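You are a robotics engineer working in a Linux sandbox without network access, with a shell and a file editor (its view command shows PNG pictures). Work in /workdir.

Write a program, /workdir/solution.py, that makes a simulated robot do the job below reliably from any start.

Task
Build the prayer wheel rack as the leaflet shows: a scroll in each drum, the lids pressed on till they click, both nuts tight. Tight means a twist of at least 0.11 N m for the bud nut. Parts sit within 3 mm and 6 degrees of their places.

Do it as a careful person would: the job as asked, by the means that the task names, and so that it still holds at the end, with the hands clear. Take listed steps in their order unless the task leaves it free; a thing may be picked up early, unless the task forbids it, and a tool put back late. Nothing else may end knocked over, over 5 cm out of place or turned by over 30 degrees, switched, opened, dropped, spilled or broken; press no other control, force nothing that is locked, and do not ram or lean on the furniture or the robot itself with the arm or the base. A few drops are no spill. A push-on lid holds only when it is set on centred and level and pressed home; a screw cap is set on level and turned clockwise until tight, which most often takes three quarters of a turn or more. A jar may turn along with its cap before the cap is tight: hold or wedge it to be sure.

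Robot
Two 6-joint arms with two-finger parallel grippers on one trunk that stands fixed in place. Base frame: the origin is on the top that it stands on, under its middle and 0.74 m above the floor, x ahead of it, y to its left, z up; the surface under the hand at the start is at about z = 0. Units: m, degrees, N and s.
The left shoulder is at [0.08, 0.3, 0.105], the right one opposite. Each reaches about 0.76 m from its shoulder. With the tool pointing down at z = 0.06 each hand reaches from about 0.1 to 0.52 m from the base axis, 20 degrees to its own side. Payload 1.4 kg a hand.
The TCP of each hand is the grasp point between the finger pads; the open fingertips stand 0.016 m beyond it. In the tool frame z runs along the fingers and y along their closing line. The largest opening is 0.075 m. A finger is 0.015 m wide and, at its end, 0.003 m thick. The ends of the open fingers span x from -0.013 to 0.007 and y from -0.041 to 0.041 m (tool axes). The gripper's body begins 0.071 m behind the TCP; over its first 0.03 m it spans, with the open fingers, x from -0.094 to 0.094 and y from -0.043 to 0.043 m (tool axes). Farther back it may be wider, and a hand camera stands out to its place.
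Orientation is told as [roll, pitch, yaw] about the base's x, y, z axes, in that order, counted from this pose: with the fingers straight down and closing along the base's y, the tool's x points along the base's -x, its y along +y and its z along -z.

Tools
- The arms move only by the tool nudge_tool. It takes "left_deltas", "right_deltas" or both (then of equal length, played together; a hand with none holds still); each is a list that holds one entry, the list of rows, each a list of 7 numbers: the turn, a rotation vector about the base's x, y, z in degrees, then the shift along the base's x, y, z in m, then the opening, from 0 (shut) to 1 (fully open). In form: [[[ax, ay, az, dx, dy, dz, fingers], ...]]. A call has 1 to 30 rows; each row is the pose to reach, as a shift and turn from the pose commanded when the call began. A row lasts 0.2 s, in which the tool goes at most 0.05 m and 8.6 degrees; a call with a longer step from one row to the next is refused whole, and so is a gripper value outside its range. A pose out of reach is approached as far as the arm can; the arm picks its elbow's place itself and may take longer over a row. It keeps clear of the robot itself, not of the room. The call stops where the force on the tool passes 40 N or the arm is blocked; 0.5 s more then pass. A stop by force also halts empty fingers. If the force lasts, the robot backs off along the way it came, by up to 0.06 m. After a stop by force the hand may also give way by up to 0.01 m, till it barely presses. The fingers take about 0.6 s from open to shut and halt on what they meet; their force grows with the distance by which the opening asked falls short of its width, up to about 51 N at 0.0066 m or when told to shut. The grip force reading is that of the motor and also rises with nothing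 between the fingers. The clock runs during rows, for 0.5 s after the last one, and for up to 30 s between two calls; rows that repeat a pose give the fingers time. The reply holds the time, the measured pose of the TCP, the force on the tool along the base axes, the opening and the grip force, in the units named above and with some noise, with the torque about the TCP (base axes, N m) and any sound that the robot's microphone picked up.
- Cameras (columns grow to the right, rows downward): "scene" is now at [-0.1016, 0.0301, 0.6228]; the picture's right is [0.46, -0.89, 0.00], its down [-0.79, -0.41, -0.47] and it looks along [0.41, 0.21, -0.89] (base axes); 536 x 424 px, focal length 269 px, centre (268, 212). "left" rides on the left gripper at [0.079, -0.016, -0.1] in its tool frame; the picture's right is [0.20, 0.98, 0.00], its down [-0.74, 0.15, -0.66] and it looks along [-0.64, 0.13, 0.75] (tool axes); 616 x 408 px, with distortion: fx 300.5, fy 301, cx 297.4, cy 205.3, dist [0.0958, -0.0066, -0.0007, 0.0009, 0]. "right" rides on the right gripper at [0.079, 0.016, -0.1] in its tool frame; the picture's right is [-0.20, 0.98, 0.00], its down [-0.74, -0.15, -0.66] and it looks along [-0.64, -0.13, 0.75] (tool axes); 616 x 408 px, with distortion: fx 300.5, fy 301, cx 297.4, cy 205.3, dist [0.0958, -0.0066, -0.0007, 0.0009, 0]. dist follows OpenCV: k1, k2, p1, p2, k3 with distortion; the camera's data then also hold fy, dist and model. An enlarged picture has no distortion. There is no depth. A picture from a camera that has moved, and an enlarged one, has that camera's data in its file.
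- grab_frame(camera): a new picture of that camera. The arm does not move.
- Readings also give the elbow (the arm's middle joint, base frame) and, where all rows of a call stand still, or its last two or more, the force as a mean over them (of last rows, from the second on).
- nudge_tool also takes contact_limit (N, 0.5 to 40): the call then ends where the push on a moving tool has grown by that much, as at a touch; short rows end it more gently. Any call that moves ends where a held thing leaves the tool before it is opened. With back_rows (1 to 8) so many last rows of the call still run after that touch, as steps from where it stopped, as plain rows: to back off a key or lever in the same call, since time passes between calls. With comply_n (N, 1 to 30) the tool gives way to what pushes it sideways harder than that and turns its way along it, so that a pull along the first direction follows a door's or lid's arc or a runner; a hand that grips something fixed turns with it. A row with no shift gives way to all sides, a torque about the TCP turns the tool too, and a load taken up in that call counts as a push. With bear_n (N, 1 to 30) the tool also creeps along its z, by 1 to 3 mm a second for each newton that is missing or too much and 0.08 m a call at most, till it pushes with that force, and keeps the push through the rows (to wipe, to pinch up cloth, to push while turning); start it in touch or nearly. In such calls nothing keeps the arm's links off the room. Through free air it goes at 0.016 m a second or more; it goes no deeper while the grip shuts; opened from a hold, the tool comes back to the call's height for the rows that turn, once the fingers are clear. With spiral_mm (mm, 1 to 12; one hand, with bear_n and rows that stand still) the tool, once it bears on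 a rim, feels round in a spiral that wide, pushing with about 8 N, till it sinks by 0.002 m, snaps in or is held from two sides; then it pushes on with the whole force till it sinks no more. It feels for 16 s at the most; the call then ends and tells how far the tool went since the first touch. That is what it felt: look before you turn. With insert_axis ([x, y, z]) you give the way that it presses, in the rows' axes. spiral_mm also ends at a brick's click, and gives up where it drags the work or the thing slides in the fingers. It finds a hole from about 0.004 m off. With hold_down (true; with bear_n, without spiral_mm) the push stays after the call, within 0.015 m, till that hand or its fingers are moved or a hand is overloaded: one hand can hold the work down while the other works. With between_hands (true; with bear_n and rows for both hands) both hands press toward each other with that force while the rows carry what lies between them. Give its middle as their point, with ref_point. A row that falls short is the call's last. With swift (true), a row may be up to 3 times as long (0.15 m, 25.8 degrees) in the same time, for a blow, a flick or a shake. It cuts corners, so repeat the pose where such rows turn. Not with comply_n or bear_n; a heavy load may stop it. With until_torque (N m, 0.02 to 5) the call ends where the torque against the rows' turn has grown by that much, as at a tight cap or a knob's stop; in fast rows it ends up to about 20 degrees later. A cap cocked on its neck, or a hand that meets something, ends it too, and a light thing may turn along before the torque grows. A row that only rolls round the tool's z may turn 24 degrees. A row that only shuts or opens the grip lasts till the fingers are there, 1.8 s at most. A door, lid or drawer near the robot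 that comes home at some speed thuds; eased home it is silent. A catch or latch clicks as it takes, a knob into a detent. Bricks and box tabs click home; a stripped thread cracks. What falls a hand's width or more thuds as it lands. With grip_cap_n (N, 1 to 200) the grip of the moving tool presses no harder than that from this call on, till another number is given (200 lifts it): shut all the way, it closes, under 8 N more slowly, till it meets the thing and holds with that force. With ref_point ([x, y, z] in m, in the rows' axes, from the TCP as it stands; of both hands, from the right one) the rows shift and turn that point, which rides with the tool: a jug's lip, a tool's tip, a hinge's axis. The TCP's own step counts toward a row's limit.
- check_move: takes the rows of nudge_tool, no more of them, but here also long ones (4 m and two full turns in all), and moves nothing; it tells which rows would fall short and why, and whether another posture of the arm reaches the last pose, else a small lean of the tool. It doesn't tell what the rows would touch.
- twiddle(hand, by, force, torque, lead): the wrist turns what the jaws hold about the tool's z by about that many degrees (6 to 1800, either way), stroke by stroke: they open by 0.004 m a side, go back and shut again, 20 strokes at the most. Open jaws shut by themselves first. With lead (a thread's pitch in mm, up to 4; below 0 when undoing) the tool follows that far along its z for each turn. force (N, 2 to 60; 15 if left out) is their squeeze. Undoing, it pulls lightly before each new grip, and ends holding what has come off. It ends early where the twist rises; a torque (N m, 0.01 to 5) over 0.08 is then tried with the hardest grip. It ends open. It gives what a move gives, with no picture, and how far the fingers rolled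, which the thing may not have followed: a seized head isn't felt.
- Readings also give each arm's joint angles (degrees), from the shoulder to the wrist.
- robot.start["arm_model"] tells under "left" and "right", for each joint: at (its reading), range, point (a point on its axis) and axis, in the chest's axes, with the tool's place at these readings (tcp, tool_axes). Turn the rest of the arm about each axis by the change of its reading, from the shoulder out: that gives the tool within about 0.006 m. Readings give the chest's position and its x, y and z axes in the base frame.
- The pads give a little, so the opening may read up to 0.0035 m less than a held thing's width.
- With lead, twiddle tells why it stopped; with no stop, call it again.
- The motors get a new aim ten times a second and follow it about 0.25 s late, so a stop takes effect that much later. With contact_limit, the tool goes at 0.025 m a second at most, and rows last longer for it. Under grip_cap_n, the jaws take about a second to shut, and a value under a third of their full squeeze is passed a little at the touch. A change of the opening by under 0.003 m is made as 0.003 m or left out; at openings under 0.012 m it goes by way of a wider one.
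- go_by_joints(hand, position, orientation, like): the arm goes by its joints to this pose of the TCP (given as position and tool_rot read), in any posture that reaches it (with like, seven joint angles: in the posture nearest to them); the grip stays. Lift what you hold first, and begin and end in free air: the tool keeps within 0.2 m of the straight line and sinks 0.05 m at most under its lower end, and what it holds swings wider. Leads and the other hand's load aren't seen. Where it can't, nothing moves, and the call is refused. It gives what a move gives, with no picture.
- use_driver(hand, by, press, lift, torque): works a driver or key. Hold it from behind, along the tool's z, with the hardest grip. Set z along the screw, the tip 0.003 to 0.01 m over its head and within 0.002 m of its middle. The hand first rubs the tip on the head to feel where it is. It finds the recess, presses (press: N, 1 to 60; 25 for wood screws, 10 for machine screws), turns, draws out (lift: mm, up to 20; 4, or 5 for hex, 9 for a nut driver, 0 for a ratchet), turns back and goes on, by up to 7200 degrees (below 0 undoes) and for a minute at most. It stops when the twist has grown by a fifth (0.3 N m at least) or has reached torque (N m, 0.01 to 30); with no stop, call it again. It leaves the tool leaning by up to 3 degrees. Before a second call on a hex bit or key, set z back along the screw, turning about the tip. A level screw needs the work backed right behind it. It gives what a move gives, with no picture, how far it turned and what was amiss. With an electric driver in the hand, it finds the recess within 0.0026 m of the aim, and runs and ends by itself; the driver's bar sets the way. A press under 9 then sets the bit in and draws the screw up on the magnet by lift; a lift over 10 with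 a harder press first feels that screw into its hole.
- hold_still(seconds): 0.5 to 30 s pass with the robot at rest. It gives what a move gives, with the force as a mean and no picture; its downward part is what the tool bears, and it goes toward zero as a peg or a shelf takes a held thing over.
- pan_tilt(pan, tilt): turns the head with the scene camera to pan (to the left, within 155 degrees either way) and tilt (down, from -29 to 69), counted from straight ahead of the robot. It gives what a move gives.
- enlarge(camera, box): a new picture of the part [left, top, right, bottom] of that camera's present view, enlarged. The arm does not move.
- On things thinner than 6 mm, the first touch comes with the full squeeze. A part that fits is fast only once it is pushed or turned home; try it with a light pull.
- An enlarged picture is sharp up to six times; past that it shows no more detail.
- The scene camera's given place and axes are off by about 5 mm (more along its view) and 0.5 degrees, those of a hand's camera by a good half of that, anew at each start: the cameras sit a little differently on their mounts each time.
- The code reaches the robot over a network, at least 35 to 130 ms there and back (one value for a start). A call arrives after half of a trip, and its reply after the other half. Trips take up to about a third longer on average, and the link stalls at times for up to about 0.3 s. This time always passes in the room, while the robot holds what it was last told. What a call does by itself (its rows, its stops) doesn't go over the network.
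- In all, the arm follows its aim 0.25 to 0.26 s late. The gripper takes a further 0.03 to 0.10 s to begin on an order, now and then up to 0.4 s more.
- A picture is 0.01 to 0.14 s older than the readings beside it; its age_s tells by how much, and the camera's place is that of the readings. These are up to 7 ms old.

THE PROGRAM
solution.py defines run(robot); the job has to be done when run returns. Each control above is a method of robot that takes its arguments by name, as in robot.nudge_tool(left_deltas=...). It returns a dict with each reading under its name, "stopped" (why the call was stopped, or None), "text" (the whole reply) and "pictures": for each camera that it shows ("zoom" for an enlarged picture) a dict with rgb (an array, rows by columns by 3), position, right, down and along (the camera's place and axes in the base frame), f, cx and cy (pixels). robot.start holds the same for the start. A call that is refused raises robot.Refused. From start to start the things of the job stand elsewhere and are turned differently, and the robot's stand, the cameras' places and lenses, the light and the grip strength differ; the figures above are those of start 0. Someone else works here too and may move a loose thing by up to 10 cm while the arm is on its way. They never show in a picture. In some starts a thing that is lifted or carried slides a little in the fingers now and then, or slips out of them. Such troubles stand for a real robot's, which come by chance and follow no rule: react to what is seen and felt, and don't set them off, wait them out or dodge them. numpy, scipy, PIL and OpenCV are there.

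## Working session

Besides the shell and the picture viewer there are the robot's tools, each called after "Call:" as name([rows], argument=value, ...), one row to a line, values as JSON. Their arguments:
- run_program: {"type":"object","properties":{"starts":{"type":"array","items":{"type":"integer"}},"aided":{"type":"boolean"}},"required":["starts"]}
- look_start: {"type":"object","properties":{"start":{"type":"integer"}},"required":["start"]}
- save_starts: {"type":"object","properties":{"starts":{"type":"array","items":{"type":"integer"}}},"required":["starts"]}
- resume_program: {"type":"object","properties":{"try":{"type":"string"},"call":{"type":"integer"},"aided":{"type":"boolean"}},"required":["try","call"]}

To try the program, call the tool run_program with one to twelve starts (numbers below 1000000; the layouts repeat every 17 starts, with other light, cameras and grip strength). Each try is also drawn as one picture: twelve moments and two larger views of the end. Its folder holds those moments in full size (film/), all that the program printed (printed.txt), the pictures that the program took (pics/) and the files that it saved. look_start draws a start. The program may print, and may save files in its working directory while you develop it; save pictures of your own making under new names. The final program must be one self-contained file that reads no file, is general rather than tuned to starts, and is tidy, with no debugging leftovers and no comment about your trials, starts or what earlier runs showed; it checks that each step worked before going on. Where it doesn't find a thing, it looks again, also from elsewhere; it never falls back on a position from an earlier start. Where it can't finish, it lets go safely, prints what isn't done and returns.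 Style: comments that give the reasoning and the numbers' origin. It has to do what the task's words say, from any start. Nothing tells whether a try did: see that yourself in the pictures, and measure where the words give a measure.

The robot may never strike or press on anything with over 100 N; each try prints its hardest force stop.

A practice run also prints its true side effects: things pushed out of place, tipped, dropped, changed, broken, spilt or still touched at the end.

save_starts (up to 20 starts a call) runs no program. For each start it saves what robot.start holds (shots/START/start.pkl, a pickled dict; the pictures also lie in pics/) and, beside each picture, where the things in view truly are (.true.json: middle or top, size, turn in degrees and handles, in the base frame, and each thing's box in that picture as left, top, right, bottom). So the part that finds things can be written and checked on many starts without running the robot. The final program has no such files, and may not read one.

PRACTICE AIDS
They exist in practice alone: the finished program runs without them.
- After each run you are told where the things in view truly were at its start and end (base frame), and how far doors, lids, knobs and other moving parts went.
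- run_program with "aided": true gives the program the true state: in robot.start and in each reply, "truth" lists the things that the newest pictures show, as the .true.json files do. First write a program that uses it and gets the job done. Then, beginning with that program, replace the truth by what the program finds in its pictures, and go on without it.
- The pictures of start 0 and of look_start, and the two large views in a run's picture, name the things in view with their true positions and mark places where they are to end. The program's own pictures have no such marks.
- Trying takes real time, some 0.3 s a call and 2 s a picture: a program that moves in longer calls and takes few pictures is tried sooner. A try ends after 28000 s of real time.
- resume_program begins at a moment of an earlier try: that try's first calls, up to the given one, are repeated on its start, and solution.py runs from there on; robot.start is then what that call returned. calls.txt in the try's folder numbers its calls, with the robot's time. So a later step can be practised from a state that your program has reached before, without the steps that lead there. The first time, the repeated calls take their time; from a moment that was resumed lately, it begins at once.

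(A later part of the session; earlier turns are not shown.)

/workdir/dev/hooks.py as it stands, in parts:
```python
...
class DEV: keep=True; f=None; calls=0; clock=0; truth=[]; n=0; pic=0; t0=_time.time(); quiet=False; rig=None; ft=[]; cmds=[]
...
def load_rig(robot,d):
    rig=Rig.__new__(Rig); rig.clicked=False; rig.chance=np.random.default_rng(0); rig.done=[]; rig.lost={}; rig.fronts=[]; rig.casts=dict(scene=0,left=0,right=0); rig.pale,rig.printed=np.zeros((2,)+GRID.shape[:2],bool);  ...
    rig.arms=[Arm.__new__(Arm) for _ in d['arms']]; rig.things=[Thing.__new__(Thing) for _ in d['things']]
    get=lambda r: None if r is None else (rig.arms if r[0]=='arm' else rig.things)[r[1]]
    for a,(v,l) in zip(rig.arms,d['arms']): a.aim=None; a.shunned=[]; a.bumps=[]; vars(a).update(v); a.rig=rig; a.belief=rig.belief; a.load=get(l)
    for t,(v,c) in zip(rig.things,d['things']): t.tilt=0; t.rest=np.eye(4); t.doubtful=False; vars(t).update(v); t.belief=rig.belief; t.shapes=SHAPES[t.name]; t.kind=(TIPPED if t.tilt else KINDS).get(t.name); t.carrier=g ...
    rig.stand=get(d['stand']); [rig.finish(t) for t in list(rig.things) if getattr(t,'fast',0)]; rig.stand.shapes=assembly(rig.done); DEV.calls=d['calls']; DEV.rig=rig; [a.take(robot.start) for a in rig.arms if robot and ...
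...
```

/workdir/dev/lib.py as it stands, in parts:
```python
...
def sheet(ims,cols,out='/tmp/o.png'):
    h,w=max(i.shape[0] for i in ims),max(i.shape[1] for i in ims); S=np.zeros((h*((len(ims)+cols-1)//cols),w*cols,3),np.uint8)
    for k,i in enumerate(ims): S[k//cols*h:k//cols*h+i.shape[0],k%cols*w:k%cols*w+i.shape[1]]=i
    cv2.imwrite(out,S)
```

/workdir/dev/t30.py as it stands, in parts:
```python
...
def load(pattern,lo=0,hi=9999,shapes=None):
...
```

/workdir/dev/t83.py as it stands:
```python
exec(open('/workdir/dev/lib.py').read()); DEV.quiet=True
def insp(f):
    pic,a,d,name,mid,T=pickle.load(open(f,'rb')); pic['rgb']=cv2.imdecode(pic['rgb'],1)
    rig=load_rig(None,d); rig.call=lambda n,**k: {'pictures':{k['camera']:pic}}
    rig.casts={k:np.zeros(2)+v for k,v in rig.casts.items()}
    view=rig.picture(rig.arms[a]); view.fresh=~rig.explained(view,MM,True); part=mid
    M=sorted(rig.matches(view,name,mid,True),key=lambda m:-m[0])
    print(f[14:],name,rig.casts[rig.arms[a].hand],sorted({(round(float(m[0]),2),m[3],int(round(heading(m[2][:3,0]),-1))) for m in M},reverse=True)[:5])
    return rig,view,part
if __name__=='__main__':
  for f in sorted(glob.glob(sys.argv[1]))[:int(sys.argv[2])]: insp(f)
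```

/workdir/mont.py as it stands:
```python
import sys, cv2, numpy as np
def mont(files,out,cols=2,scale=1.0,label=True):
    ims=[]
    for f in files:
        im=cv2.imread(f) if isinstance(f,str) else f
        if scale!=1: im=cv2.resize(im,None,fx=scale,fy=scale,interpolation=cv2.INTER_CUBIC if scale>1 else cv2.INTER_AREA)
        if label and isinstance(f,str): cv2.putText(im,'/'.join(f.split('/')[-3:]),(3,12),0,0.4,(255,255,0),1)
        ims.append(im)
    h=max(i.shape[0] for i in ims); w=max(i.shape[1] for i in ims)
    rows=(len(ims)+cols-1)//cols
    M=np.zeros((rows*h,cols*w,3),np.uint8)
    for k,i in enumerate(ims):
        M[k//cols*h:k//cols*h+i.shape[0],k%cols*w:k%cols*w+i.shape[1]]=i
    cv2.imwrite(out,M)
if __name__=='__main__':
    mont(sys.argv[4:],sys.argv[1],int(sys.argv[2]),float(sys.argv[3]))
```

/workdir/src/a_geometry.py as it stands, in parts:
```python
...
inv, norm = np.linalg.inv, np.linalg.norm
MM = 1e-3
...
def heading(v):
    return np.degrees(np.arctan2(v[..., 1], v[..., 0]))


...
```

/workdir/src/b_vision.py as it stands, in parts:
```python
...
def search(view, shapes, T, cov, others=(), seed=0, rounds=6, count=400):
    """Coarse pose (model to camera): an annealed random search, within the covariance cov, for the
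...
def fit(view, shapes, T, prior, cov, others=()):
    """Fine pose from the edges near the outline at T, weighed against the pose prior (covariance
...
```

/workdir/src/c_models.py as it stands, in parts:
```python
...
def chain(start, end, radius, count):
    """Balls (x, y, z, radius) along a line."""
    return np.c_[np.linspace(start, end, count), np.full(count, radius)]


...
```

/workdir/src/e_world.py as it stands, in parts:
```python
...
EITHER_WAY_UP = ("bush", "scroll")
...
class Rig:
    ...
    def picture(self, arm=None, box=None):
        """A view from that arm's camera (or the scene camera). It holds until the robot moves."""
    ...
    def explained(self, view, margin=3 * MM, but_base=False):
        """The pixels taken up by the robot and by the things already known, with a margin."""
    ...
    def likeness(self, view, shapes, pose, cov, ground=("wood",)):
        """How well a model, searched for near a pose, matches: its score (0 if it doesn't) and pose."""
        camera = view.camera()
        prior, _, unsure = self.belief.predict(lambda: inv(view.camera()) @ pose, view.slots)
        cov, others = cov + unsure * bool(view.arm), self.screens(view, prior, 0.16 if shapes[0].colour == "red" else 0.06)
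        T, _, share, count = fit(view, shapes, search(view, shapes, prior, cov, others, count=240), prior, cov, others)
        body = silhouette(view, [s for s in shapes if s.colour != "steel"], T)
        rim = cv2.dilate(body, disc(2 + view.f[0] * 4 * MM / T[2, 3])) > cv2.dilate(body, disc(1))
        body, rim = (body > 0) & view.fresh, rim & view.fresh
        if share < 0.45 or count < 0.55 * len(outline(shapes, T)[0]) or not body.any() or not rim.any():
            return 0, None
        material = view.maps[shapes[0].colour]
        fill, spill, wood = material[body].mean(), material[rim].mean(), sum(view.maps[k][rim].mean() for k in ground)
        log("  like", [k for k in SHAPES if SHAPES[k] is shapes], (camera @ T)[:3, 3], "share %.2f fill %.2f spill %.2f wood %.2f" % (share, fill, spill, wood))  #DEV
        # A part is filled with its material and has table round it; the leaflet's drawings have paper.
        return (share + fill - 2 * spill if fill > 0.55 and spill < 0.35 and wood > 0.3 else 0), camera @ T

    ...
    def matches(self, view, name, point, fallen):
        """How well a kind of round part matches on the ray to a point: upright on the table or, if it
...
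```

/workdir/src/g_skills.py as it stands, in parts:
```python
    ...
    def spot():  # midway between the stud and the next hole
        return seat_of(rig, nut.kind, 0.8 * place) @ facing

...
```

View /tmp/o.png

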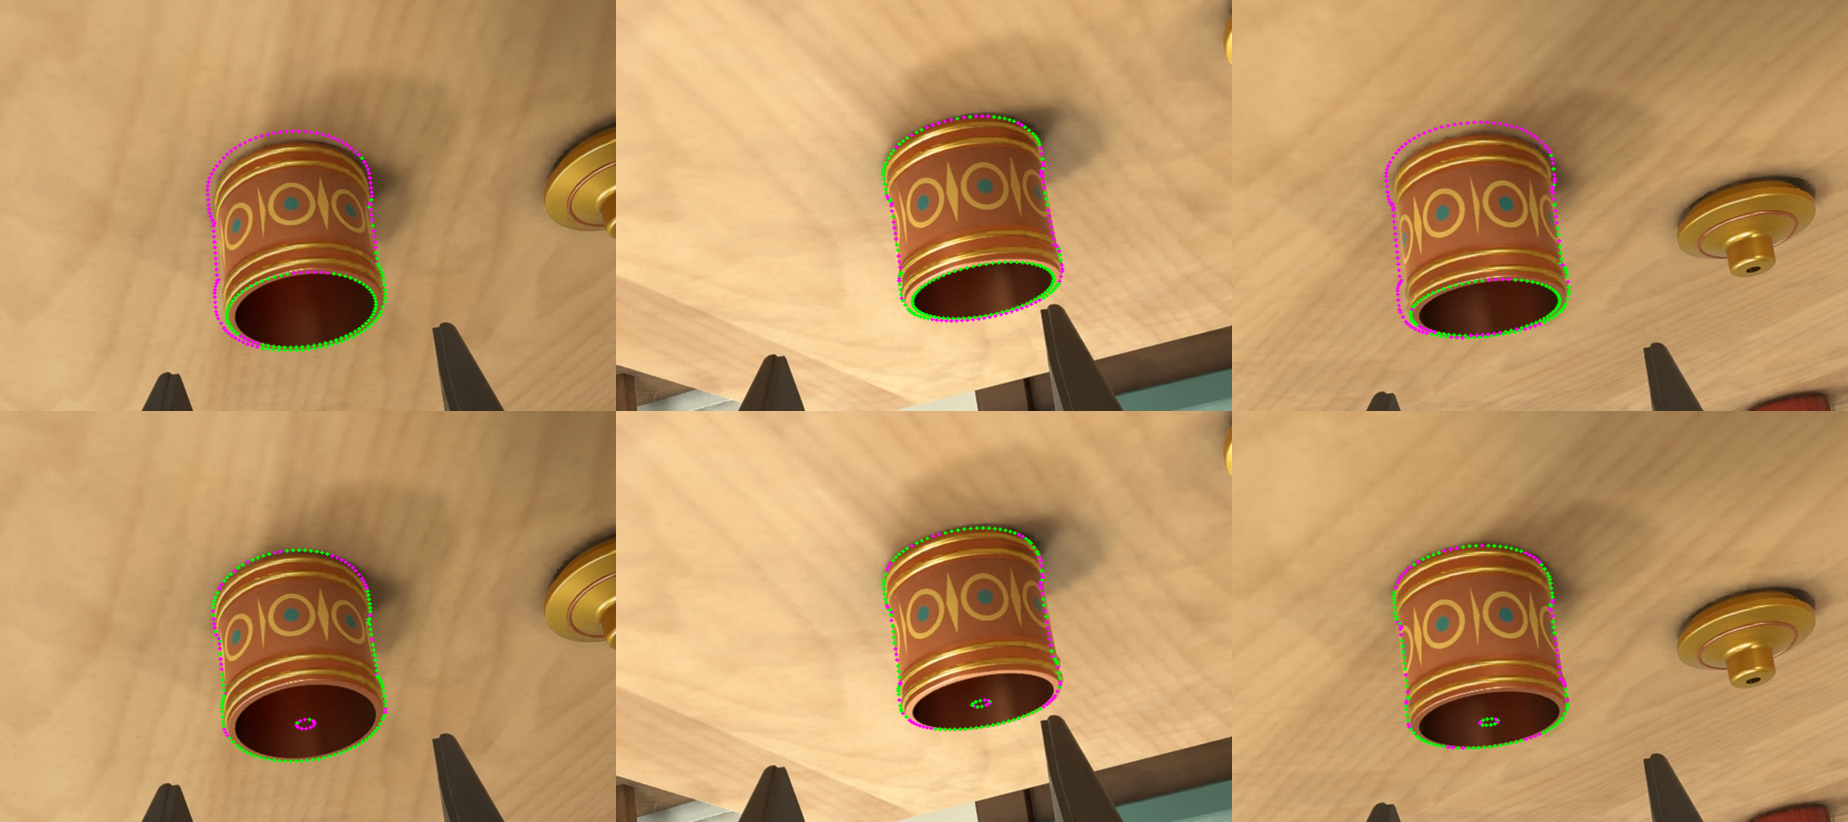

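```bash
cd /workdir && cat > /tmp/e4.py <<'EOF'
import sys; sys.path.insert(0,'/workdir/dev'); from ed import *
sub('e_world','''        T, _, share, count = fit(view, shapes, search(view, shapes, prior, cov, others, count=240), prior, cov, others)
''','''        T, share, count = prior, 0, 0
        for seed in range(3 if view.arm else 1):  # from close by, half an outline can hold a search fast
            if not seed or 0.3 < share < 0.65:
                found = fit(view, shapes, search(view, shapes, T, cov, others, seed, count=240), prior, cov, others)
                T, _, share, count = max(found, (T, None, share, count), key=lambda entry: entry[2])
''')
EOF
python /tmp/e4.py; time OMP_NUM_THREADS=1 python dev/t83.py '/workdir/runs/034_start195/insp/*.pkl' 6;  OMP_NUM_THREADS=1 python dev/t83.py '/workdir/runs/03[0-3]*/insp/*.pkl' 60 | cut -c1-130
```

```text
034_start195/insp/0350.pkl drum [-0.018 -0.109] [(1.32, 90, 170), (0.99, 90, -10), (0.96, 90, 170), (0.95, 90, -10)]
034_start195/insp/0358.pkl drum [-0.024 -0.096] [(1.39, 90, -10), (1.38, 90, -10), (1.36, 90, 170)]
034_start195/insp/0366.pkl drum [-0.018 -0.109] [(1.45, 90, -10), (1.44, 90, -10), (1.33, 90, 170), (1.31, 90, 170)]
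034_start195/insp/0386.pkl drum [-0.025 -0.094] [(1.27, 90, 170), (1.27, 90, -10)]
034_start195/insp/0394.pkl drum [-0.018 -0.109] [(1.32, 90, 170), (1.31, 90, 170), (1.3, 90, 170), (1.3, 90, -10), (1.0, 90, -20)]
034_start195/insp/0404.pkl drum [-0.02  -0.108] [(1.46, 90, -10), (1.38, 90, 170)]
030_start169/insp/0129.pkl nut [0. 0.] [(1.47, 0, 0), (1.46, 90, 160), (1.41, 90, 160), (1.32, 90, 130), (1.3, 128, 40)]
030_start169/insp/0134.pkl nut [0. 0.] [(1.44, 0, 0), (1.26, 90, 160)]
030_start169/insp/0139.pkl nut [0. 0.] [(1.33, 90, -170), (1.32, 90, -170), (1.32, 0, 0), (1.31, 90, 150), (1.3, 128, -80)]
030_start169/insp/0186.pkl drum [0. 0.] [(1.51, 0, 0), (1.38, 180, 0)]
030_start169/insp/0191.pkl drum [0. 0.] [(1.44, 0, 0), (1.34, 180, 0)]
030_start169/insp/0196.pkl drum [0. 0.] [(1.39, 0, 0), (1.32, 180, 0)]
030_start178/insp/0143.pkl drum [0. 0.] [(1.54, 0, 0), (1.39, 180, 0)]
030_start178/insp/0148.pkl drum [0. 0.] [(1.37, 0, 0), (1.31, 180, 0)]
030_start178/insp/0153.pkl drum [0. 0.] [(1.43, 0, 0), (1.34, 180, 0)]
031_start154/insp/0544.pkl scroll [0.024 0.047] [(1.78, 0, 0), (1.3, 90, -10), (1.27, 90, 150)]
031_start154/insp/0549.pkl scroll [0.024 0.047] [(1.77, 0, 0), (1.26, 90, 80), (1.25, 90, 70)]
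031_start154/insp/0558.pkl scroll [0.034 0.042] [(1.76, 0, 0), (1.27, 90, 80), (1.26, 90, 80), (0.74, 90, -10)]
031_start156/insp/0111.pkl bush [-0.004 -0.027] [(1.82, 0, 0), (1.29, 90, 30), (1.28, 90, 30)]
031_start156/insp/0119.pkl bush [-0.012 -0.015] [(1.68, 0, 0)]
031_start156/insp/0127.pkl bush [-0.004 -0.027] [(1.78, 0, 0)]
031_start156/insp/0132.pkl bush [-0.004 -0.027] [(1.52, 0, 0), (1.31, 90, 80)]
031_start156/insp/0137.pkl bush [-0.004 -0.027] [(1.77, 0, 0), (1.28, 90, 0)]
031_start156/insp/0144.pkl bush [-0.004 -0.027] [(1.7, 0, 0)]
031_start160/insp/0661.pkl lid [-0.006  0.04 ] [(1.73, 180, 0), (1.51, 0, 0)]
031_start160/insp/0666.pkl lid [-0.006  0.04 ] [(1.58, 180, 0)]
031_start160/insp/0673.pkl lid [-0.006  0.04 ] [(1.82, 180, 0), (1.59, 0, 0)]
031_start160/insp/0718.pkl lid [-0.006  0.04 ] [(1.75, 138, 80), (1.74, 138, 80), (1.72, 138, 80), (1.27, 138, 10), (1.17, 138, 10
031_start160/insp/0728.pkl lid [-0.01   0.034] [(1.59, 138, 80), (1.58, 138, 80)]
031_start160/insp/0740.pkl lid [-0.006  0.04 ] [(1.67, 138, 80)]
031_start160/insp/0778.pkl lid [-0.01   0.034] [(1.43, 0, 0), (1.33, 180, 0)]
031_start160/insp/0788.pkl lid [-0.006  0.04 ] [(1.53, 180, 0), (1.53, 0, 0)]
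031_start160/insp/0800.pkl lid [-0.01   0.034] [(1.5, 180, 0), (1.5, 0, 0)]
031_start186/insp/0717.pkl nut [0. 0.] [(1.6, 0, 0), (1.42, 90, 0), (1.4, 90, 0), (1.39, 128, 0), (1.38, 90, 140)]
031_start186/insp/0722.pkl nut [0. 0.] [(1.5, 0, 0), (1.4, 90, 170), (1.4, 90, 160), (1.34, 128, 70), (1.34, 128, -30)]
031_start186/insp/0727.pkl nut [0. 0.] [(1.6, 0, 0), (1.38, 90, 170), (1.35, 90, -150), (1.34, 128, 50), (1.34, 128, -60)]
033_start166/insp/0345.pkl drum [0.024 0.025] [(1.42, 0, 0), (1.39, 180, 0), (1.17, 90, 70), (1.17, 90, 60)]
033_start166/insp/0353.pkl drum [0.014 0.003] [(1.58, 0, 0), (1.47, 180, 0)]
033_start166/insp/0358.pkl drum [0.014 0.003] [(1.71, 0, 0), (1.58, 180, 0)]
033_start174/insp/0369.pkl drum [0.066 0.056] [(1.64, 0, 0), (1.56, 180, 0)]
033_start174/insp/0374.pkl drum [0.066 0.056] [(1.62, 0, 0), (1.53, 180, 0)]
033_start174/insp/0379.pkl drum [0.066 0.056] [(1.62, 0, 0), (1.54, 180, 0)]
033_start195/insp/0287.pkl drum [0. 0.] [(1.55, 90, 110), (1.54, 90, 110), (1.42, 90, -70), (1.41, 90, -70), (1.38, 90, -70)]
033_start195/insp/0298.pkl drum [-0.018 -0.109] [(1.43, 90, 110), (1.42, 90, 110), (1.18, 90, -70), (1.17, 90, -70)]
033_start195/insp/0308.pkl drum [0. 0.] [(1.56, 90, 110), (1.55, 90, 110), (1.42, 90, -70), (1.39, 90, -70), (1.38, 90, -70)]
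real	0m8.751s
user	0m8.689s
sys	0m0.060s
```

```bash
cd /workdir && cat > dev/t84.py <<'EOF'
exec(open('/workdir/dev/lib.py').read()); DEV.quiet=True
fs=sorted(glob.glob(sys.argv[1]))
for k in range(0,len(fs)-2,3):
    ballots=[]
    for f in fs[k:k+3]:
        pic,a,d,name,mid,T=pickle.load(open(f,'rb')); pic['rgb']=cv2.imdecode(pic['rgb'],1)
        rig=load_rig(None,d); rig.call=lambda n,**k: {'pictures':{k['camera']:pic}}; rig.casts={k:np.zeros(2)+v for k,v in rig.casts.items()}
        view=rig.picture(rig.arms[a]); view.fresh=~rig.explained(view,MM,True); ballots.append(rig.matches(view,name,mid,True))
    def support(match):
        def alike(spot, tilt):
            cosine = spot[:3, 0] @ match[2][:3, 0] if tilt % 180 else 1
            return tilt == match[3] and (abs(cosine) if name in EITHER_WAY_UP else cosine) > 0.85
        return sum(max([0] + [m[0] - 1 for m in ballot if alike(*m[2:])]) for ballot in ballots) + 0.05 * (not match[3])
    t=min(T,key=lambda t:norm(t['centre']-mid)) if T else {}
    print(f[14:],name,'true',t.get('tilt'),sorted({(round(float(support(m)), 2), m[3], int(round(heading(m[2][:3, 0]), -1))) for m in itertools.chain(*ballots)}, reverse=True)[:5],flush=True)
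EOF
(OMP_NUM_THREADS=1 python dev/t84.py '/workdir/runs/027_start137/insp/*.pkl' > /tmp/a0.txt 2>&1 &) ; OMP_NUM_THREADS=1 python dev/t84.py '/workdir/runs/027_start140/insp/*.pkl'; sleep 45; cat /tmp/a0.txt
```

```text
027_start140/insp/0197.pkl nut true 127 [(1.38, 128, -100), (0.88, 90, -100), (0.88, 90, -130), (0.6, 0, 0), (0.55, 90, 140)]
027_start140/insp/0257.pkl nut true 84 [(1.21, 90, -50), (1.21, 90, -60), (0.58, 90, 130), (0.44, 90, 180), (0.37, 90, 0)]
027_start140/insp/0312.pkl nut true 0 [(1.69, 0, 0), (0.82, 128, -40), (0.82, 128, -60), (0.81, 128, -70), (0.77, 128, -30)]
027_start140/insp/0494.pkl drum true 174 [(1.02, 180, 0), (0.87, 0, 0)]
027_start140/insp/0556.pkl drum true 90 [(1.0, 90, -50), (0.91, 90, 130)]
027_start140/insp/0617.pkl drum true 0 [(1.84, 0, 0), (1.42, 180, 0), (0.13, 90, 130), (0.04, 90, 90)]
027_start140/insp/0708.pkl lid true 135 [(1.67, 138, 60), (1.67, 138, 50), (0.16, 138, 100)]
027_start140/insp/0768.pkl lid true 107 [(1.98, 180, 0), (1.42, 0, 0)]
027_start140/insp/0828.pkl lid true 135 [(1.83, 138, -90)]
027_start140/insp/0895.pkl lid true 135 [(1.62, 138, 60)]
027_start140/insp/1035.pkl lid true 135 [(1.22, 138, 170)]
027_start140/insp/1117.pkl scroll true 0 [(2.26, 0, 0), (0.38, 90, 40), (0.38, 90, 20), (0.3, 90, 80), (0.3, 90, 70)]
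027_start140/insp/1214.pkl bush true 180 [(2.05, 0, 0), (0.92, 90, 60), (0.92, 90, 50)]
027_start137/insp/0169.pkl nut true 0 [(1.8, 0, 0), (0.84, 128, -40), (0.84, 128, -50), (0.84, 128, -60), (0.84, 128, -80)]
027_start137/insp/0186.pkl nut true 127 [(1.14, 128, -30), (0.44, 90, 100), (0.44, 90, 70), (0.42, 90, 110), (0.4, 0, 0)]
027_start137/insp/0266.pkl nut true 90 [(1.64, 90, 40), (1.64, 90, 30), (0.83, 90, -130), (0.83, 90, -150), (0.8, 128, 30)]
027_start137/insp/0324.pkl nut true 90 [(1.6, 90, 50), (1.6, 90, 40), (1.6, 90, 20), (0.84, 128, 70), (0.81, 90, -130)]
027_start137/insp/0372.pkl nut true 90 [(1.58, 90, 40), (0.86, 90, -130), (0.86, 90, -150), (0.79, 128, 30), (0.79, 128, 0)]
027_start137/insp/0496.pkl lid true 135 [(2.08, 138, -50), (2.08, 138, -60)]
027_start137/insp/0547.pkl lid true 135 [(0.73, 138, -150)]
027_start137/insp/0595.pkl lid true 135 [(1.49, 138, -150), (1.49, 138, -160), (0.66, 138, -30)]
027_start137/insp/0650.pkl lid true 135 [(0.72, 138, -20), (0.2, 0, 0)]
027_start137/insp/0698.pkl lid true 135 [(1.59, 138, -20), (1.59, 138, -30)]
027_start137/insp/0746.pkl lid true 135 [(0.51, 138, -30), (0.43, 138, 140)]
027_start137/insp/0795.pkl lid true 135 [(1.95, 138, 150), (1.95, 138, 140), (0.56, 138, -50)]
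027_start137/insp/0875.pkl drum true 90 [(1.24, 90, -10), (0.86, 90, 170)]
027_start137/insp/1145.pkl nut true 90 [(1.54, 90, 40), (1.54, 90, 30), (1.54, 90, 20), (0.89, 128, 30), (0.85, 128, 50)]
027_start137/insp/1166.pkl nut true 84 [(1.14, 90, 90), (1.14, 90, 80), (1.14, 90, 70), (0.87, 128, -130), (0.78, 90, -70)]
027_start137/insp/1221.pkl nut true 90 [(1.59, 90, 70), (1.59, 90, 50), (0.9, 128, 80), (0.83, 128, 100), (0.79, 128, 20)]
027_start137/insp/1269.pkl nut true 84 [(1.2, 90, 60), (1.17, 90, -60), (1.17, 90, -70), (1.16, 90, -80), (0.87, 90, 100)]
027_start137/insp/1323.pkl nut true 84 [(1.53, 90, -30), (1.53, 90, -40), (0.34, 90, 60), (0.34, 90, -140), (0.1, 90, 150)]
027_start137/insp/1371.pkl nut true 84 [(1.39, 90, 50), (1.39, 90, 40), (0.81, 90, -60), (0.81, 90, -70), (0.81, 90, -80)]
```

```bash
cd /workdir && cp -r src bak/src_034 && ./res 033_start195 308
```

```text
2573 lines
```

Call:
resume_program(try="033_start195", call=308, aided=true)

```text
start 195: the program ran to its end; ended at 1698 s after 1561 calls; force stops 0; side effects: none; picture: runs/035_start195/film.png
truly, at the start (base frame, m): wheel stand middle [0.44, -0.235, 0.066], turned -49.0 degrees; bearing bush middle [0.43, -0.105, 0.005], turned 169.0 degrees; wheel drum middle [-0.072, -0.083, 0.024], turned -138.0 degrees; paper scroll middle [0.029, -0.142, 0.019], turned 66.0 degrees; bearing bush middle [0.404, -0.021, 0.005], turned -45.0 degrees; wheel drum middle [0.179, -0.06, 0.024], turned -73.0 degrees; paper scroll middle [0.583, -0.437, 0.019], turned 102.0 degrees; wheel drum middle [0.668, -0.67, 0.024], turned 79.0 degrees; paper scroll middle [0.513, -0.482, 0.019], turned 47.0 degrees; top rail middle [0.275, -0.387, 0.008], turned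 10.0 degrees; drum lid middle [0.257, 0.112, 0.013], turned 32.0 degrees; drum lid middle [0.684, -0.543, 0.013], turned -97.0 degrees; drum lid middle [0.652, -0.311, 0.013], turned -178.0 degrees; bud nut middle [0.271, -0.112, 0.014], turned 104.0 degrees; bud nut middle [0.419, -0.426, 0.014], turned 46.0 degrees; lid middle [0.265, 0.35, 0.065], turned -45.0 degrees
truly, at the end (base frame, m): wheel stand middle [0.44, -0.235, 0.066], turned -49.0 degrees; bearing bush middle [0.44, -0.236, 0.031], turned 167.0 degrees; wheel drum middle [0.44, -0.235, 0.059], turned 164.0 degrees; paper scroll middle [0.39, -0.179, 0.057], turned 16.0 degrees; bearing bush middle [0.49, -0.292, 0.031], turned -108.0 degrees; wheel drum middle [0.39, -0.178, 0.059], turned -155.0 degrees; paper scroll middle [0.441, -0.235, 0.057], turned 125.0 degrees; bearing bush middle [0.39, -0.179, 0.031], turned -112.0 degrees; wheel drum middle [0.491, -0.292, 0.059], turned 94.0 degrees; paper scroll middle [0.491, -0.293, 0.057], turned 66.0 degrees; top rail middle [0.44, -0.234, 0.114], turned -49.0 degrees; drum lid middle [0.44, -0.235, 0.09], turned -142.0 degrees; bud nut middle [0.355, -0.139, 0.135], turned 59.0 degrees; bud nut middle [0.525, -0.331, 0.135], turned 63.0 degrees; lid middle [0.265, 0.35, 0.065], turned -45.0 degrees; beeswax tin middle [0.265, 0.35, 0.035], turned -45.0 degrees
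drum: the right arm fell short
drum: the right hand doesn't come to rest at the drum
drum: the right hand doesn't come to rest at the drum
rail: the rail didn't go onto the tip
```

```bash
cd /workdir && cat runs/035_start195/printed.txt; grep "SETBACK\|PLAN\|TURN\|INSPECT\|set down\|RAKE\|TIGHT\|FINISHED\|threaded rail" runs/035_start195/log.txt | cut -c1-170
```

```text
drum: the right arm fell short
drum: the right hand doesn't come to rest at the drum
drum: the right hand doesn't come to rest at the drum
rail: the rail didn't go onto the tip
 308    0.0 PLAN drum [-0.0986 -0.028   0.0269] right grasp 0 facing -60 lean 0 cost 2.16 None
 351  322.5 set down drum [0.1509 0.0003 0.0265] off [ 0.912   0.4365 -0.4562] tilt 90 rest 90 cost 4.45
 378  361.3 INSPECT drum [0.1509 0.0004 0.0269] was 90 [[ 0.3   0.64  0.7 ]
 378  361.3 TURN drum [ 0.1535 -0.0017  0.0268] 90 right cost 1.39 take 1.03 slant 48 facing 0
 408  395.8 set down drum [0.4219 0.0022 0.0271] off [2.07 2.31 0.57] tilt 6 rest 0 cost 0.33
 435  433.4 INSPECT drum [0.4221 0.0023 0.024 ] was 0 [[-0.61  0.34  0.72]
 435  433.4 PLAN drum [0.4198 0.001  0.0001] right grasp 6 facing 36 lean 0 cost 0.29 None
 480  473.8 PLAN drum [ 0.6613 -0.6762 -0.    ] right grasp 11 facing -30 lean 0 cost 6.55 None
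 511  494.9 SETBACK the right arm fell short 
 530  508.3 PLAN drum [ 0.6616 -0.6771  0.0001] right grasp 11 facing -36 lean 0 cost 9.36 None
 564  533.9 SETBACK the right hand doesn't come to rest at the drum 
 584  548.4 PLAN drum [ 0.6625 -0.676   0.0001] right grasp 11 facing -48 lean 6 cost 11.75 None
 618  574.2 SETBACK the right hand doesn't come to rest at the drum 
 637  588.1 PLAN rail [ 0.2708 -0.3897 -0.    ] right grasp 12 facing 0 lean 0 cost 1.49 None
 651  601.9 RAKE drum [ 0.6643 -0.6755  0.0242] right cost 1.26
 670  634.4 set down rail [0.1505 0.0018 0.0083] off [0.49 1.84 0.79] tilt 0 rest 0 cost 0.21
 689  655.2 INSPECT drum [ 0.5853 -0.6277  0.024 ] was 0 [[-0.59  0.54  0.6 ]
 689  655.2 PLAN drum [ 0.5775 -0.6213 -0.    ] right grasp 7 facing -24 lean 0 cost 1.37 None
 731  687.3 PLAN scroll [ 0.509  -0.4856  0.    ] right grasp 6 facing -24 lean 0 cost 2.35 None
 781  721.5 PLAN scroll [ 0.5794 -0.4417 -0.    ] right grasp 6 facing -12 lean 0 cost 2.39 None
 819  749.1 PLAN scroll [ 0.0273 -0.1423  0.    ] right grasp 4 facing 72 lean 0 cost 3.31 None
 865  782.3 PLAN lid [0.2571 0.1095 0.    ] right grasp 5 facing 60 lean 0 cost 0.51 None
 917  818.9 PLAN lid [ 0.6488 -0.3161 -0.    ] right grasp 7 facing -24 lean 0 cost 1.21 None
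 971  860.3 PLAN lid [ 0.6796 -0.5486 -0.    ] right grasp 8 facing -24 lean 0 cost 2.92 None
1039  912.0 PLAN rail [0.1506 0.0011 0.    ] right grasp 18 facing 0 lean 0 cost 1.31 None
1069  939.6 threaded rail 0 0 [ 0.22 -0.5  -0.37  0.72 -1.28 -0.98]
1078  945.3 threaded rail 2 0 [ 0.61 -0.32  0.04  1.76 -0.59 -1.01]
1087  950.7 threaded rail -2 0 [ 1.14 -0.44 -0.39 -1.71 -0.45 -0.43]
1099  958.2 threaded rail 0 2 [ 0.34 -0.31  0.01 -0.17  0.42 -0.99]
1111  965.6 threaded rail 0 -2 [ 0.54 -1.52 -0.11  0.33 -2.4  -2.96]
1123  973.1 threaded rail 4 0 [ 0.8  -0.43  0.01  4.32 -0.29 -0.57]
1135  980.6 threaded rail -4 0 [ 0.81 -0.45 -0.03 -3.98 -0.76 -0.64]
1138  982.1 SETBACK the rail didn't go onto the tip 
1167 1004.2 threaded rail 0 0 [-0.23 -0.1   0.09  0.32 -0.31 -8.65]
1173 1009.4 PLAN nut [ 0.4152 -0.43    0.    ] right grasp 6 facing -24 lean 0 cost 1.09 None
1559 1374.4 TIGHT [0.2  0.14 0.14 0.14 0.19 0.27] height 0.4
1561 1376.6 PLAN nut [ 0.2687 -0.1143 -0.    ] right grasp 5 facing 60 lean 0 cost 1.10 None
1864 1690.8 TIGHT [0.24 0.26] height -0.1
1869 1698.4 FINISHED [('bush', -76), ('bush', 0), ('bush', 76), ('drum', 76), ('drum', 0), ('drum', -76), ('scroll', -76), ('scroll', 0), ('scroll', 76), ('lid', 76), ('l
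```

```bash
cd /workdir && ./sg 035_start195 1039 1172 "ERR|align|put_on|held|fit rail|fit stand right|threaded" | cut -c1-190 | head -110
```

```text
1039 912.0 PLAN rail [0.1506 0.0011 0. ] right grasp 18 facing 0 lean 0 cost 1.31 None
1043 917.6 fit rail right OK share 0.81 n 118 maha 5.5 d [0.12 -0.66 0.69 2.85 3.91 1.67] sd [0.9251 0.1453 0.7166] f 300 swell -0.21
1046 919.8 fit rail right OK share 0.80 n 129 maha 1.7 d [0.16 -0.16 -0.02 0.69 -0.08 1.74] sd [0.7757 0.1132 0.3945] f 300 swell 0.05
1046 919.8 align rail 0 off 0.45 [-0.23 0.6 0.24 -0.35 -1.19 -1.19]
1049 921.5 fit rail right OK share 0.75 n 149 maha 7.8 d [-0.51 -0.33 -0.17 0.54 -1.8 -0.86] sd [0.2754 0.0843 0.1828] f 300 swell -0.70
1049 921.5 align rail 0 off 1.37 [0.13 -0.35 -0.06 2.12 0.04 -1.9 ]
1052 923.4 fit rail right OK share 0.76 n 149 maha 1.2 d [-0.23 -0.15 -0. 0.63 -0.04 0.24] sd [0.2338 0.0732 0.1557] f 300 swell -0.56
1052 923.4 align rail 1 off 0.96 [-0.18 -0.26 -0.1 1.05 -1.14 -1.27]
1056 927.0 fit rail right OK share 0.78 n 112 maha 0.7 d [-0.09 0.1 -0.01 0.15 -0.24 0.81] sd [0.2872 0.0849 0.1835] f 300 swell -0.30
1056 927.0 held rail [-0.09 0.28 -0.01 -1.03 -0.23 -0.46]
1056 927.0 put_on rail 0 facing 1 drop 0.0 cost 0.92
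1060 933.5 fit rail right OK share 0.75 n 112 maha 0.1 d [0.06 0.02 0.01 -0.03 0.05 0.04] sd [0.2306 0.0787 0.1469] f 300 swell -0.26
1060 933.5 fit stand right OK share 0.77 n 24 maha 1.3 d [0.08 0.05 -0.51 -1.8 2.47 0.19] sd [2.17 0.56 1.74] f 300 swell -0.02
1063 935.6 fit rail right OK share 0.75 n 112 maha 0.1 d [0.04 0.02 -0.02 -0.06 -0. 0.02] sd [0.2086 0.0774 0.135 ] f 300 swell -0.29
1063 935.6 fit stand right OK share 0.81 n 27 maha 0.3 d [-0.08 -0.01 -0.17 -0.11 -0.5 0.02] sd [2.24 0.45 1.71] f 300 swell -0.02
1063 935.6 align stand 0 off 1.00 [-0.06 -0.34 -0.25 0.11 -0.58 1.15]
1066 937.6 fit rail right OK share 0.75 n 112 maha 0.0 d [0.02 -0. -0.01 -0.02 -0. 0.01] sd [0.1996 0.0767 0.1301] f 300 swell -0.32
1066 937.6 fit stand right OK share 0.85 n 26 maha 0.1 d [0.03 -0.05 0.01 0.3 0.11 -0.22] sd [2.28 0.44 1.73] f 300 swell -0.02
1066 937.6 align stand 1 off 0.92 [0. 0.26 -0.18 0.59 0.36 -0.07]
1066 937.6 ERR rail view 1.5 lat -0.8 up -0.7 dist 139 | z -1.3 true [440. -234. 145.]
1069 939.6 fit rail right OK share 0.74 n 112 maha 0.1 d [-0.01 -0.04 0.01 -0.03 -0.01 0.02] sd [0.1959 0.0768 0.1281] f 300 swell -0.32
1069 939.6 fit stand right OK share 0.77 n 27 maha 0.2 d [-0. -0.07 0.05 0.36 -0.22 -0.2 ] sd [2.37 0.45 1.75] f 300 swell -0.01
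1069 939.6 threaded rail 0 0 [0.22 -0.5 -0.37 0.72 -1.28 -0.98]
1069 939.6 ERR rail view 1.6 lat -0.6 up -0.7 dist 139 | z -1.3 true [440. -235. 139.]
1072 941.2 fit rail right OK share 0.74 n 112 maha 0.0 d [-0.02 -0.01 0.02 0.01 0. -0. ] sd [0.1942 0.077 0.1273] f 300 swell -0.31
1072 941.2 fit stand right OK share 0.84 n 25 maha 0.0 d [0.03 0.01 0.01 -0.11 0.31 -0. ] sd [2.36 0.46 1.81] f 300 swell 0.00
1075 943.3 fit rail right OK share 0.75 n 112 maha 0.0 d [-0.02 0.01 -0.01 -0.02 -0.01 0.01] sd [0.1925 0.0764 0.1268] f 300 swell -0.34
1075 943.3 fit stand right OK share 0.81 n 26 maha 0.1 d [-0. 0.02 -0.01 -0.23 0.11 0.11] sd [2.41 0.46 1.81] f 300 swell 0.02
1075 943.3 align stand 0 off 0.32 [0.16 -0.15 -0.1 -0.01 0.11 -0.09]
1075 943.3 ERR rail view 1.2 lat -1.0 up 0.3 dist 139 | z -0.3 true [442. -235. 144.]
1078 945.3 fit rail right OK share 0.75 n 112 maha 0.0 d [-0.01 0.05 -0.01 -0.03 -0. 0.01] sd [0.1921 0.0766 0.1264] f 300 swell -0.33
1078 945.3 fit stand right OK share 0.82 n 27 maha 0.6 d [0.09 -0.1 0.07 0.66 0.42 -0.61] sd [2.46 0.45 1.8 ] f 300 swell -0.03
1078 945.3 threaded rail 2 0 [0.61 -0.32 0.04 1.76 -0.59 -1.01]
1078 945.3 ERR rail view 1.3 lat -0.1 up -0.9 dist 139 | z -1.4 true [441. -236. 139.]
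1081 946.7 fit rail right OK share 0.74 n 112 maha 0.0 d [-0.01 -0.01 0.02 0.01 0.01 -0. ] sd [0.1933 0.0766 0.1264] f 300 swell -0.30
1081 946.7 fit stand right OK share 0.82 n 25 maha 0.3 d [-0.09 0.03 0.02 -0.12 -0.86 0.19] sd [2.42 0.47 1.86] f 300 swell 0.02
1084 948.7 fit rail right OK share 0.75 n 112 maha 0.0 d [0. 0.01 -0. -0.02 0. 0. ] sd [0.1917 0.0758 0.1262] f 300 swell -0.34
1084 948.7 fit stand right OK share 0.83 n 27 maha 0.1 d [0.02 0.01 0.02 -0.11 0.34 0.06] sd [2.5 0.46 1.86] f 300 swell 0.01
1084 948.7 align stand 0 off 0.35 [-0.05 -0.11 -0.07 -0.14 0.21 -0.28]
1084 948.7 ERR rail view 1.1 lat -0.1 up -0.6 dist 139 | z -1.1 true [439. -233. 145.]
1087 950.7 fit rail right OK share 0.74 n 112 maha 0.1 d [-0.03 -0.06 0.02 -0.02 -0.03 0.01] sd [0.191 0.0757 0.1262] f 300 swell -0.36
1087 950.7 fit stand right OK share 0.87 n 27 maha 0.4 d [0.02 0.04 -0.08 -0.45 0.67 0.14] sd [2.57 0.47 1.84] f 300 swell 0.00
1087 950.7 threaded rail -2 0 [1.14 -0.44 -0.39 -1.71 -0.45 -0.43]
1087 950.7 ERR rail view 1.1 lat -0.4 up -0.3 dist 139 | z -0.8 true [439. -233. 139.]
1090 952.1 fit rail right OK share 0.75 n 112 maha 0.0 d [-0.01 0. 0.02 0.01 0.02 -0.01] sd [0.1919 0.0762 0.1262] f 300 swell -0.29
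1090 952.1 fit stand right OK share 0.85 n 25 maha 0.4 d [-0.08 0.03 0.06 0.05 -0.9 0.18] sd [2.54 0.5 1.89] f 300 swell 0.02
1093 954.1 fit rail right OK share 0.75 n 112 maha 0.0 d [-0.02 0.01 -0. -0.01 -0.01 0. ] sd [0.1914 0.0761 0.1262] f 300 swell -0.32
1093 954.1 fit stand right OK share 0.82 n 26 maha 0.7 d [0.07 -0.02 -0.01 -0.09 0.95 0. ] sd [2.57 0.45 1.9 ] f 300 swell -0.01
1093 954.1 align stand 0 off 1.78 [-0.16 0.47 0.26 -0.89 -0.74 -2.98]
1096 956.2 fit rail right OK share 0.75 n 112 maha 0.0 d [-0.03 0. -0.01 -0.02 -0.02 0. ] sd [0.1906 0.0754 0.1261] f 300 swell -0.35
1096 956.2 fit stand right OK share 0.79 n 27 maha 0.3 d [0.05 -0.06 0.05 0.37 0.15 -0.29] sd [2.61 0.46 1.89] f 300 swell -0.03
1096 956.2 align stand 1 off 0.94 [0.05 -0.08 -0.14 0.46 -0.31 1.87]
1096 956.2 ERR rail view 0.6 lat -0.6 up -1.1 dist 139 | z -1.2 true [442. -233. 143.]
1099 958.2 fit rail right OK share 0.76 n 112 maha 0.0 d [-0.03 -0. -0.02 -0.03 0.01 0.02] sd [0.1901 0.0755 0.126 ] f 300 swell -0.32
1099 958.2 fit stand right OK share 0.86 n 27 maha 0.0 d [-0.02 0.02 -0.01 -0.1 -0.14 0.09] sd [2.69 0.46 1.9 ] f 300 swell 0.01
1099 958.2 threaded rail 0 2 [0.34 -0.31 0.01 -0.17 0.42 -0.99]
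1099 958.2 ERR rail view 1.7 lat -1.0 up -0.7 dist 139 | z -1.3 true [441. -233. 139.]
1102 959.5 fit rail right OK share 0.75 n 112 maha 0.0 d [-0.03 -0.01 0.02 0.01 0.01 0. ] sd [0.1912 0.0761 0.1262] f 300 swell -0.30
1102 959.5 fit stand right OK share 0.79 n 25 maha 0.8 d [-0.16 0.11 -0.04 -0.74 -1.27 0.6 ] sd [2.64 0.48 1.95] f 300 swell 0.04
1105 961.5 fit rail right OK share 0.75 n 112 maha 0.0 d [-0.02 0.01 -0.01 -0.01 -0.01 0. ] sd [0.191 0.0755 0.1261] f 300 swell -0.32
1105 961.5 fit stand right OK share 0.80 n 26 maha 0.8 d [0.15 -0.07 0.01 0.26 1.2 -0.52] sd [2.7 0.49 1.95] f 300 swell -0.04
1105 961.5 align stand 0 off 1.72 [0.06 0.11 0.06 -1.54 -0.05 0.09]
1108 963.6 fit rail right OK share 0.75 n 112 maha 0.0 d [-0. 0. -0. -0.01 0. 0. ] sd [0.1902 0.0755 0.1261] f 300 swell -0.31
1108 963.6 fit stand right OK share 0.83 n 26 maha 0.0 d [0.01 -0.01 0.02 0.08 -0.03 -0.07] sd [2.7 0.48 1.97] f 300 swell -0.00
1108 963.6 align stand 1 off 0.61 [0.11 -0.07 0.08 0.12 0.48 0.31]
1108 963.6 ERR rail view 0.7 lat -0.5 up -0.4 dist 139 | z -0.6 true [439. -236. 144.]
1111 965.6 fit rail right OK share 0.75 n 111 maha 13.8 d [-0.06 -1.14 -0. 0.04 -0.01 0.06] sd [0.1906 0.0744 0.1304] f 300 swell -0.39
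1111 965.6 fit stand right OK share 0.83 n 27 maha 0.0 d [0.02 -0.02 0.02 0.09 0.13 -0.12] sd [2.75 0.48 1.94] f 300 swell -0.00
1111 965.6 threaded rail 0 -2 [0.54 -1.52 -0.11 0.33 -2.4 -2.96]
1111 965.6 ERR rail view 0.6 lat -0.4 up -0.1 dist 138 | z -0.3 true [439. -236. 136.]
1114 967.0 fit rail right OK share 0.77 n 111 maha 0.1 d [-0.01 -0.09 0.01 0.05 0.01 0.01] sd [0.1878 0.074 0.1311] f 300 swell -0.35
1114 967.0 fit stand right OK share 0.79 n 24 maha 0.2 d [-0.06 0.05 -0.09 -0.54 -0.29 0.26] sd [2.74 0.53 2.01] f 300 swell -0.00
1117 969.1 fit rail right OK share 0.77 n 111 maha 0.0 d [-0.01 -0.01 0. 0.02 -0.01 -0. ] sd [0.1873 0.074 0.131 ] f 300 swell -0.36
1117 969.1 fit stand right OK share 0.85 n 26 maha 0.3 d [0.05 -0.07 0.05 0.56 0.24 -0.32] sd [2.73 0.48 2.01] f 300 swell -0.03
1117 969.1 align stand 0 off 1.23 [-0.09 0.43 0.21 0.1 -0.27 -3.09]
1120 971.1 fit rail right OK share 0.77 n 111 maha 0.0 d [-0.01 0.01 -0. -0. -0. -0. ] sd [0.1868 0.0739 0.1308] f 300 swell -0.36
1120 971.1 fit stand right OK share 0.86 n 26 maha 0.1 d [-0.02 0.02 0.03 -0.08 -0.17 0.08] sd [2.73 0.5 2.01] f 300 swell 0.02
1120 971.1 align stand 1 off 0.57 [-0.02 0.38 -0.02 -0.3 -0.24 -0.88]
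1120 971.1 ERR rail view 0.5 lat -1.0 up -0.3 dist 138 | z -0.5 true [444. -237. 145.]
1123 973.1 fit rail right OK share 0.76 n 111 maha 0.2 d [-0.01 -0.13 -0.01 0.04 0. -0.01] sd [0.1861 0.0739 0.1311] f 300 swell -0.36
1123 973.1 fit stand right OK share 0.85 n 27 maha 0.1 d [0.04 -0.02 -0.07 -0.03 0.42 -0.15] sd [2.83 0.49 2.01] f 300 swell -0.02
1123 973.1 threaded rail 4 0 [0.8 -0.43 0.01 4.32 -0.29 -0.57]
1123 973.1 ERR rail view 0.9 lat -0.1 up -0.6 dist 138 | z -1.0 true [443. -238. 139.]
1126 974.6 fit rail right OK share 0.76 n 111 maha 0.0 d [-0. -0.01 0. 0.01 0. -0.01] sd [0.1863 0.0734 0.1311] f 300 swell -0.34
1126 974.6 fit stand right OK share 0.82 n 25 maha 0.4 d [-0.1 0.05 -0.02 -0.29 -0.94 0.29] sd [2.78 0.5 2.05] f 300 swell 0.01
1129 976.6 fit rail right OK share 0.76 n 111 maha 0.0 d [-0.01 -0.01 -0. 0.01 -0.01 -0. ] sd [0.1867 0.0746 0.1313] f 300 swell -0.33
1129 976.6 fit stand right OK share 0.78 n 28 maha 0.6 d [0.11 -0.06 0.02 0.17 1.05 -0.34] sd [2.84 0.48 2.04] f 300 swell -0.04
1129 976.6 align stand 0 off 1.15 [-0.02 -0.41 -0.19 -0.34 0.55 2.09]
1132 978.6 fit rail right OK share 0.76 n 111 maha 0.0 d [-0.02 0. 0. 0.01 0. -0. ] sd [0.1867 0.074 0.1313] f 300 swell -0.32
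1132 978.6 fit stand right OK share 0.85 n 28 maha 0.1 d [0.01 0.03 -0.06 -0.31 0.21 0.07] sd [2.89 0.48 2.04] f 300 swell -0.00
1132 978.6 align stand 1 off 0.72 [0.03 -0.23 0.05 -0.51 0.04 1.15]
1132 978.6 ERR rail view 0.7 lat -1.0 up -0.2 dist 139 | z -0.5 true [439. -231. 143.]
1135 980.6 fit rail right OK share 0.77 n 111 maha 0.1 d [-0.03 -0.08 -0.01 0.02 -0.02 -0.01] sd [0.186 0.0742 0.1315] f 300 swell -0.34
1135 980.6 fit stand right OK share 0.85 n 29 maha 0.1 d [0.02 -0.02 0.07 0.16 0.01 -0.11] sd [2.91 0.48 2.02] f 300 swell 0.00
1135 980.6 threaded rail -4 0 [0.81 -0.45 -0.03 -3.98 -0.76 -0.64]
1135 980.6 ERR rail view 1.0 lat 0.1 up -0.6 dist 139 | z -1.0 true [437. -232. 139.]
1138 982.1 fit rail right OK share 0.77 n 111 maha 0.0 d [-0. 0.02 0.01 -0.02 0.02 0. ] sd [0.1856 0.0737 0.1314] f 300 swell -0.35
1138 982.1 fit stand right OK share 0.82 n 27 maha 0.1 d [-0.06 0.04 -0.01 -0.21 -0.52 0.2 ] sd [2.86 0.49 2.05] f 300 swell 0.01
1138 982.1 SETBACK the rail didn't go onto the tip 
1141 984.6 TEXT go_by_joints 
1157 994.9 put_on rail 0 facing 1 drop 0.0 cost 3.39
1161 999.7 fit rail right BAD share 0.25 n 112 maha 7.8 d [-0.14 0.53 0.03 0.02 0.27 -0.36] sd [0.2243 0.0848 0.1597] f 300 swell -0.45
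1161 999.7 fit rail right OK share 0.78 n 113 maha 0.7 d [-0.08 -0.14 -0.07 0.27 0.09 -3.38] sd [0.3049 0.0913 0.2167] f 300 swell 0.05
1161 999.7 fit stand right OK share 0.85 n 25 maha 0.6 d [-0. -0.07 -0.3 -0.02 0.7 -0.64] sd [2.08 0.52 1.73] f 300 swell -0.04
1164 1002.2 fit rail right OK share 0.78 n 113 maha 0.0 d [-0.01 -0.01 -0. 0.03 -0.01 -0.02] sd [0.2312 0.0781 0.1673] f 300 swell -0.24
1164 1002.2 fit stand right OK share 0.84 n 27 maha 0.1 d [-0.03 -0.01 -0.05 0.08 -0.35 -0.13] sd [2.14 0.44 1.7 ] f 300 swell -0.01
1164 1002.2 align stand 0 off 0.64 [0.2 0.09 0.08 -0.17 -0.47 -0.5 ]
1164 1002.2 ERR rail view 0.9 lat 0.1 up -0.5 dist 140 | z -0.9 true [440. -234. 145.]
1167 1004.2 fit rail right OK share 0.77 n 113 maha 0.0 d [-0.03 0.02 0. -0.02 -0.03 0.01] sd [0.2059 0.0762 0.1509] f 300 swell -0.34
1167 1004.2 fit stand right OK share 0.80 n 29 maha 0.3 d [0.06 -0.05 -0.1 0.06 0.74 -0.36] sd [2.27 0.41 1.68] f 300 swell -0.03
```

```bash
cd /workdir && cat > /tmp/v.py <<'EOF'
exec(open('/workdir/dev/lib.py').read())
fs=sorted(glob.glob('/workdir/runs/035_start195/fits/*.jpg')); ns=[int(f[-8:-4]) for f in fs]
pick=[min(ns,key=lambda n:abs(n-k)) for k in (1066,1069,1164,1167)]
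sheet([cv2.imread('/workdir/runs/035_start195/fits/%04d.jpg'%n) for n in pick],2)
EOF
python /tmp/v.py
```

```text
(no output)
```

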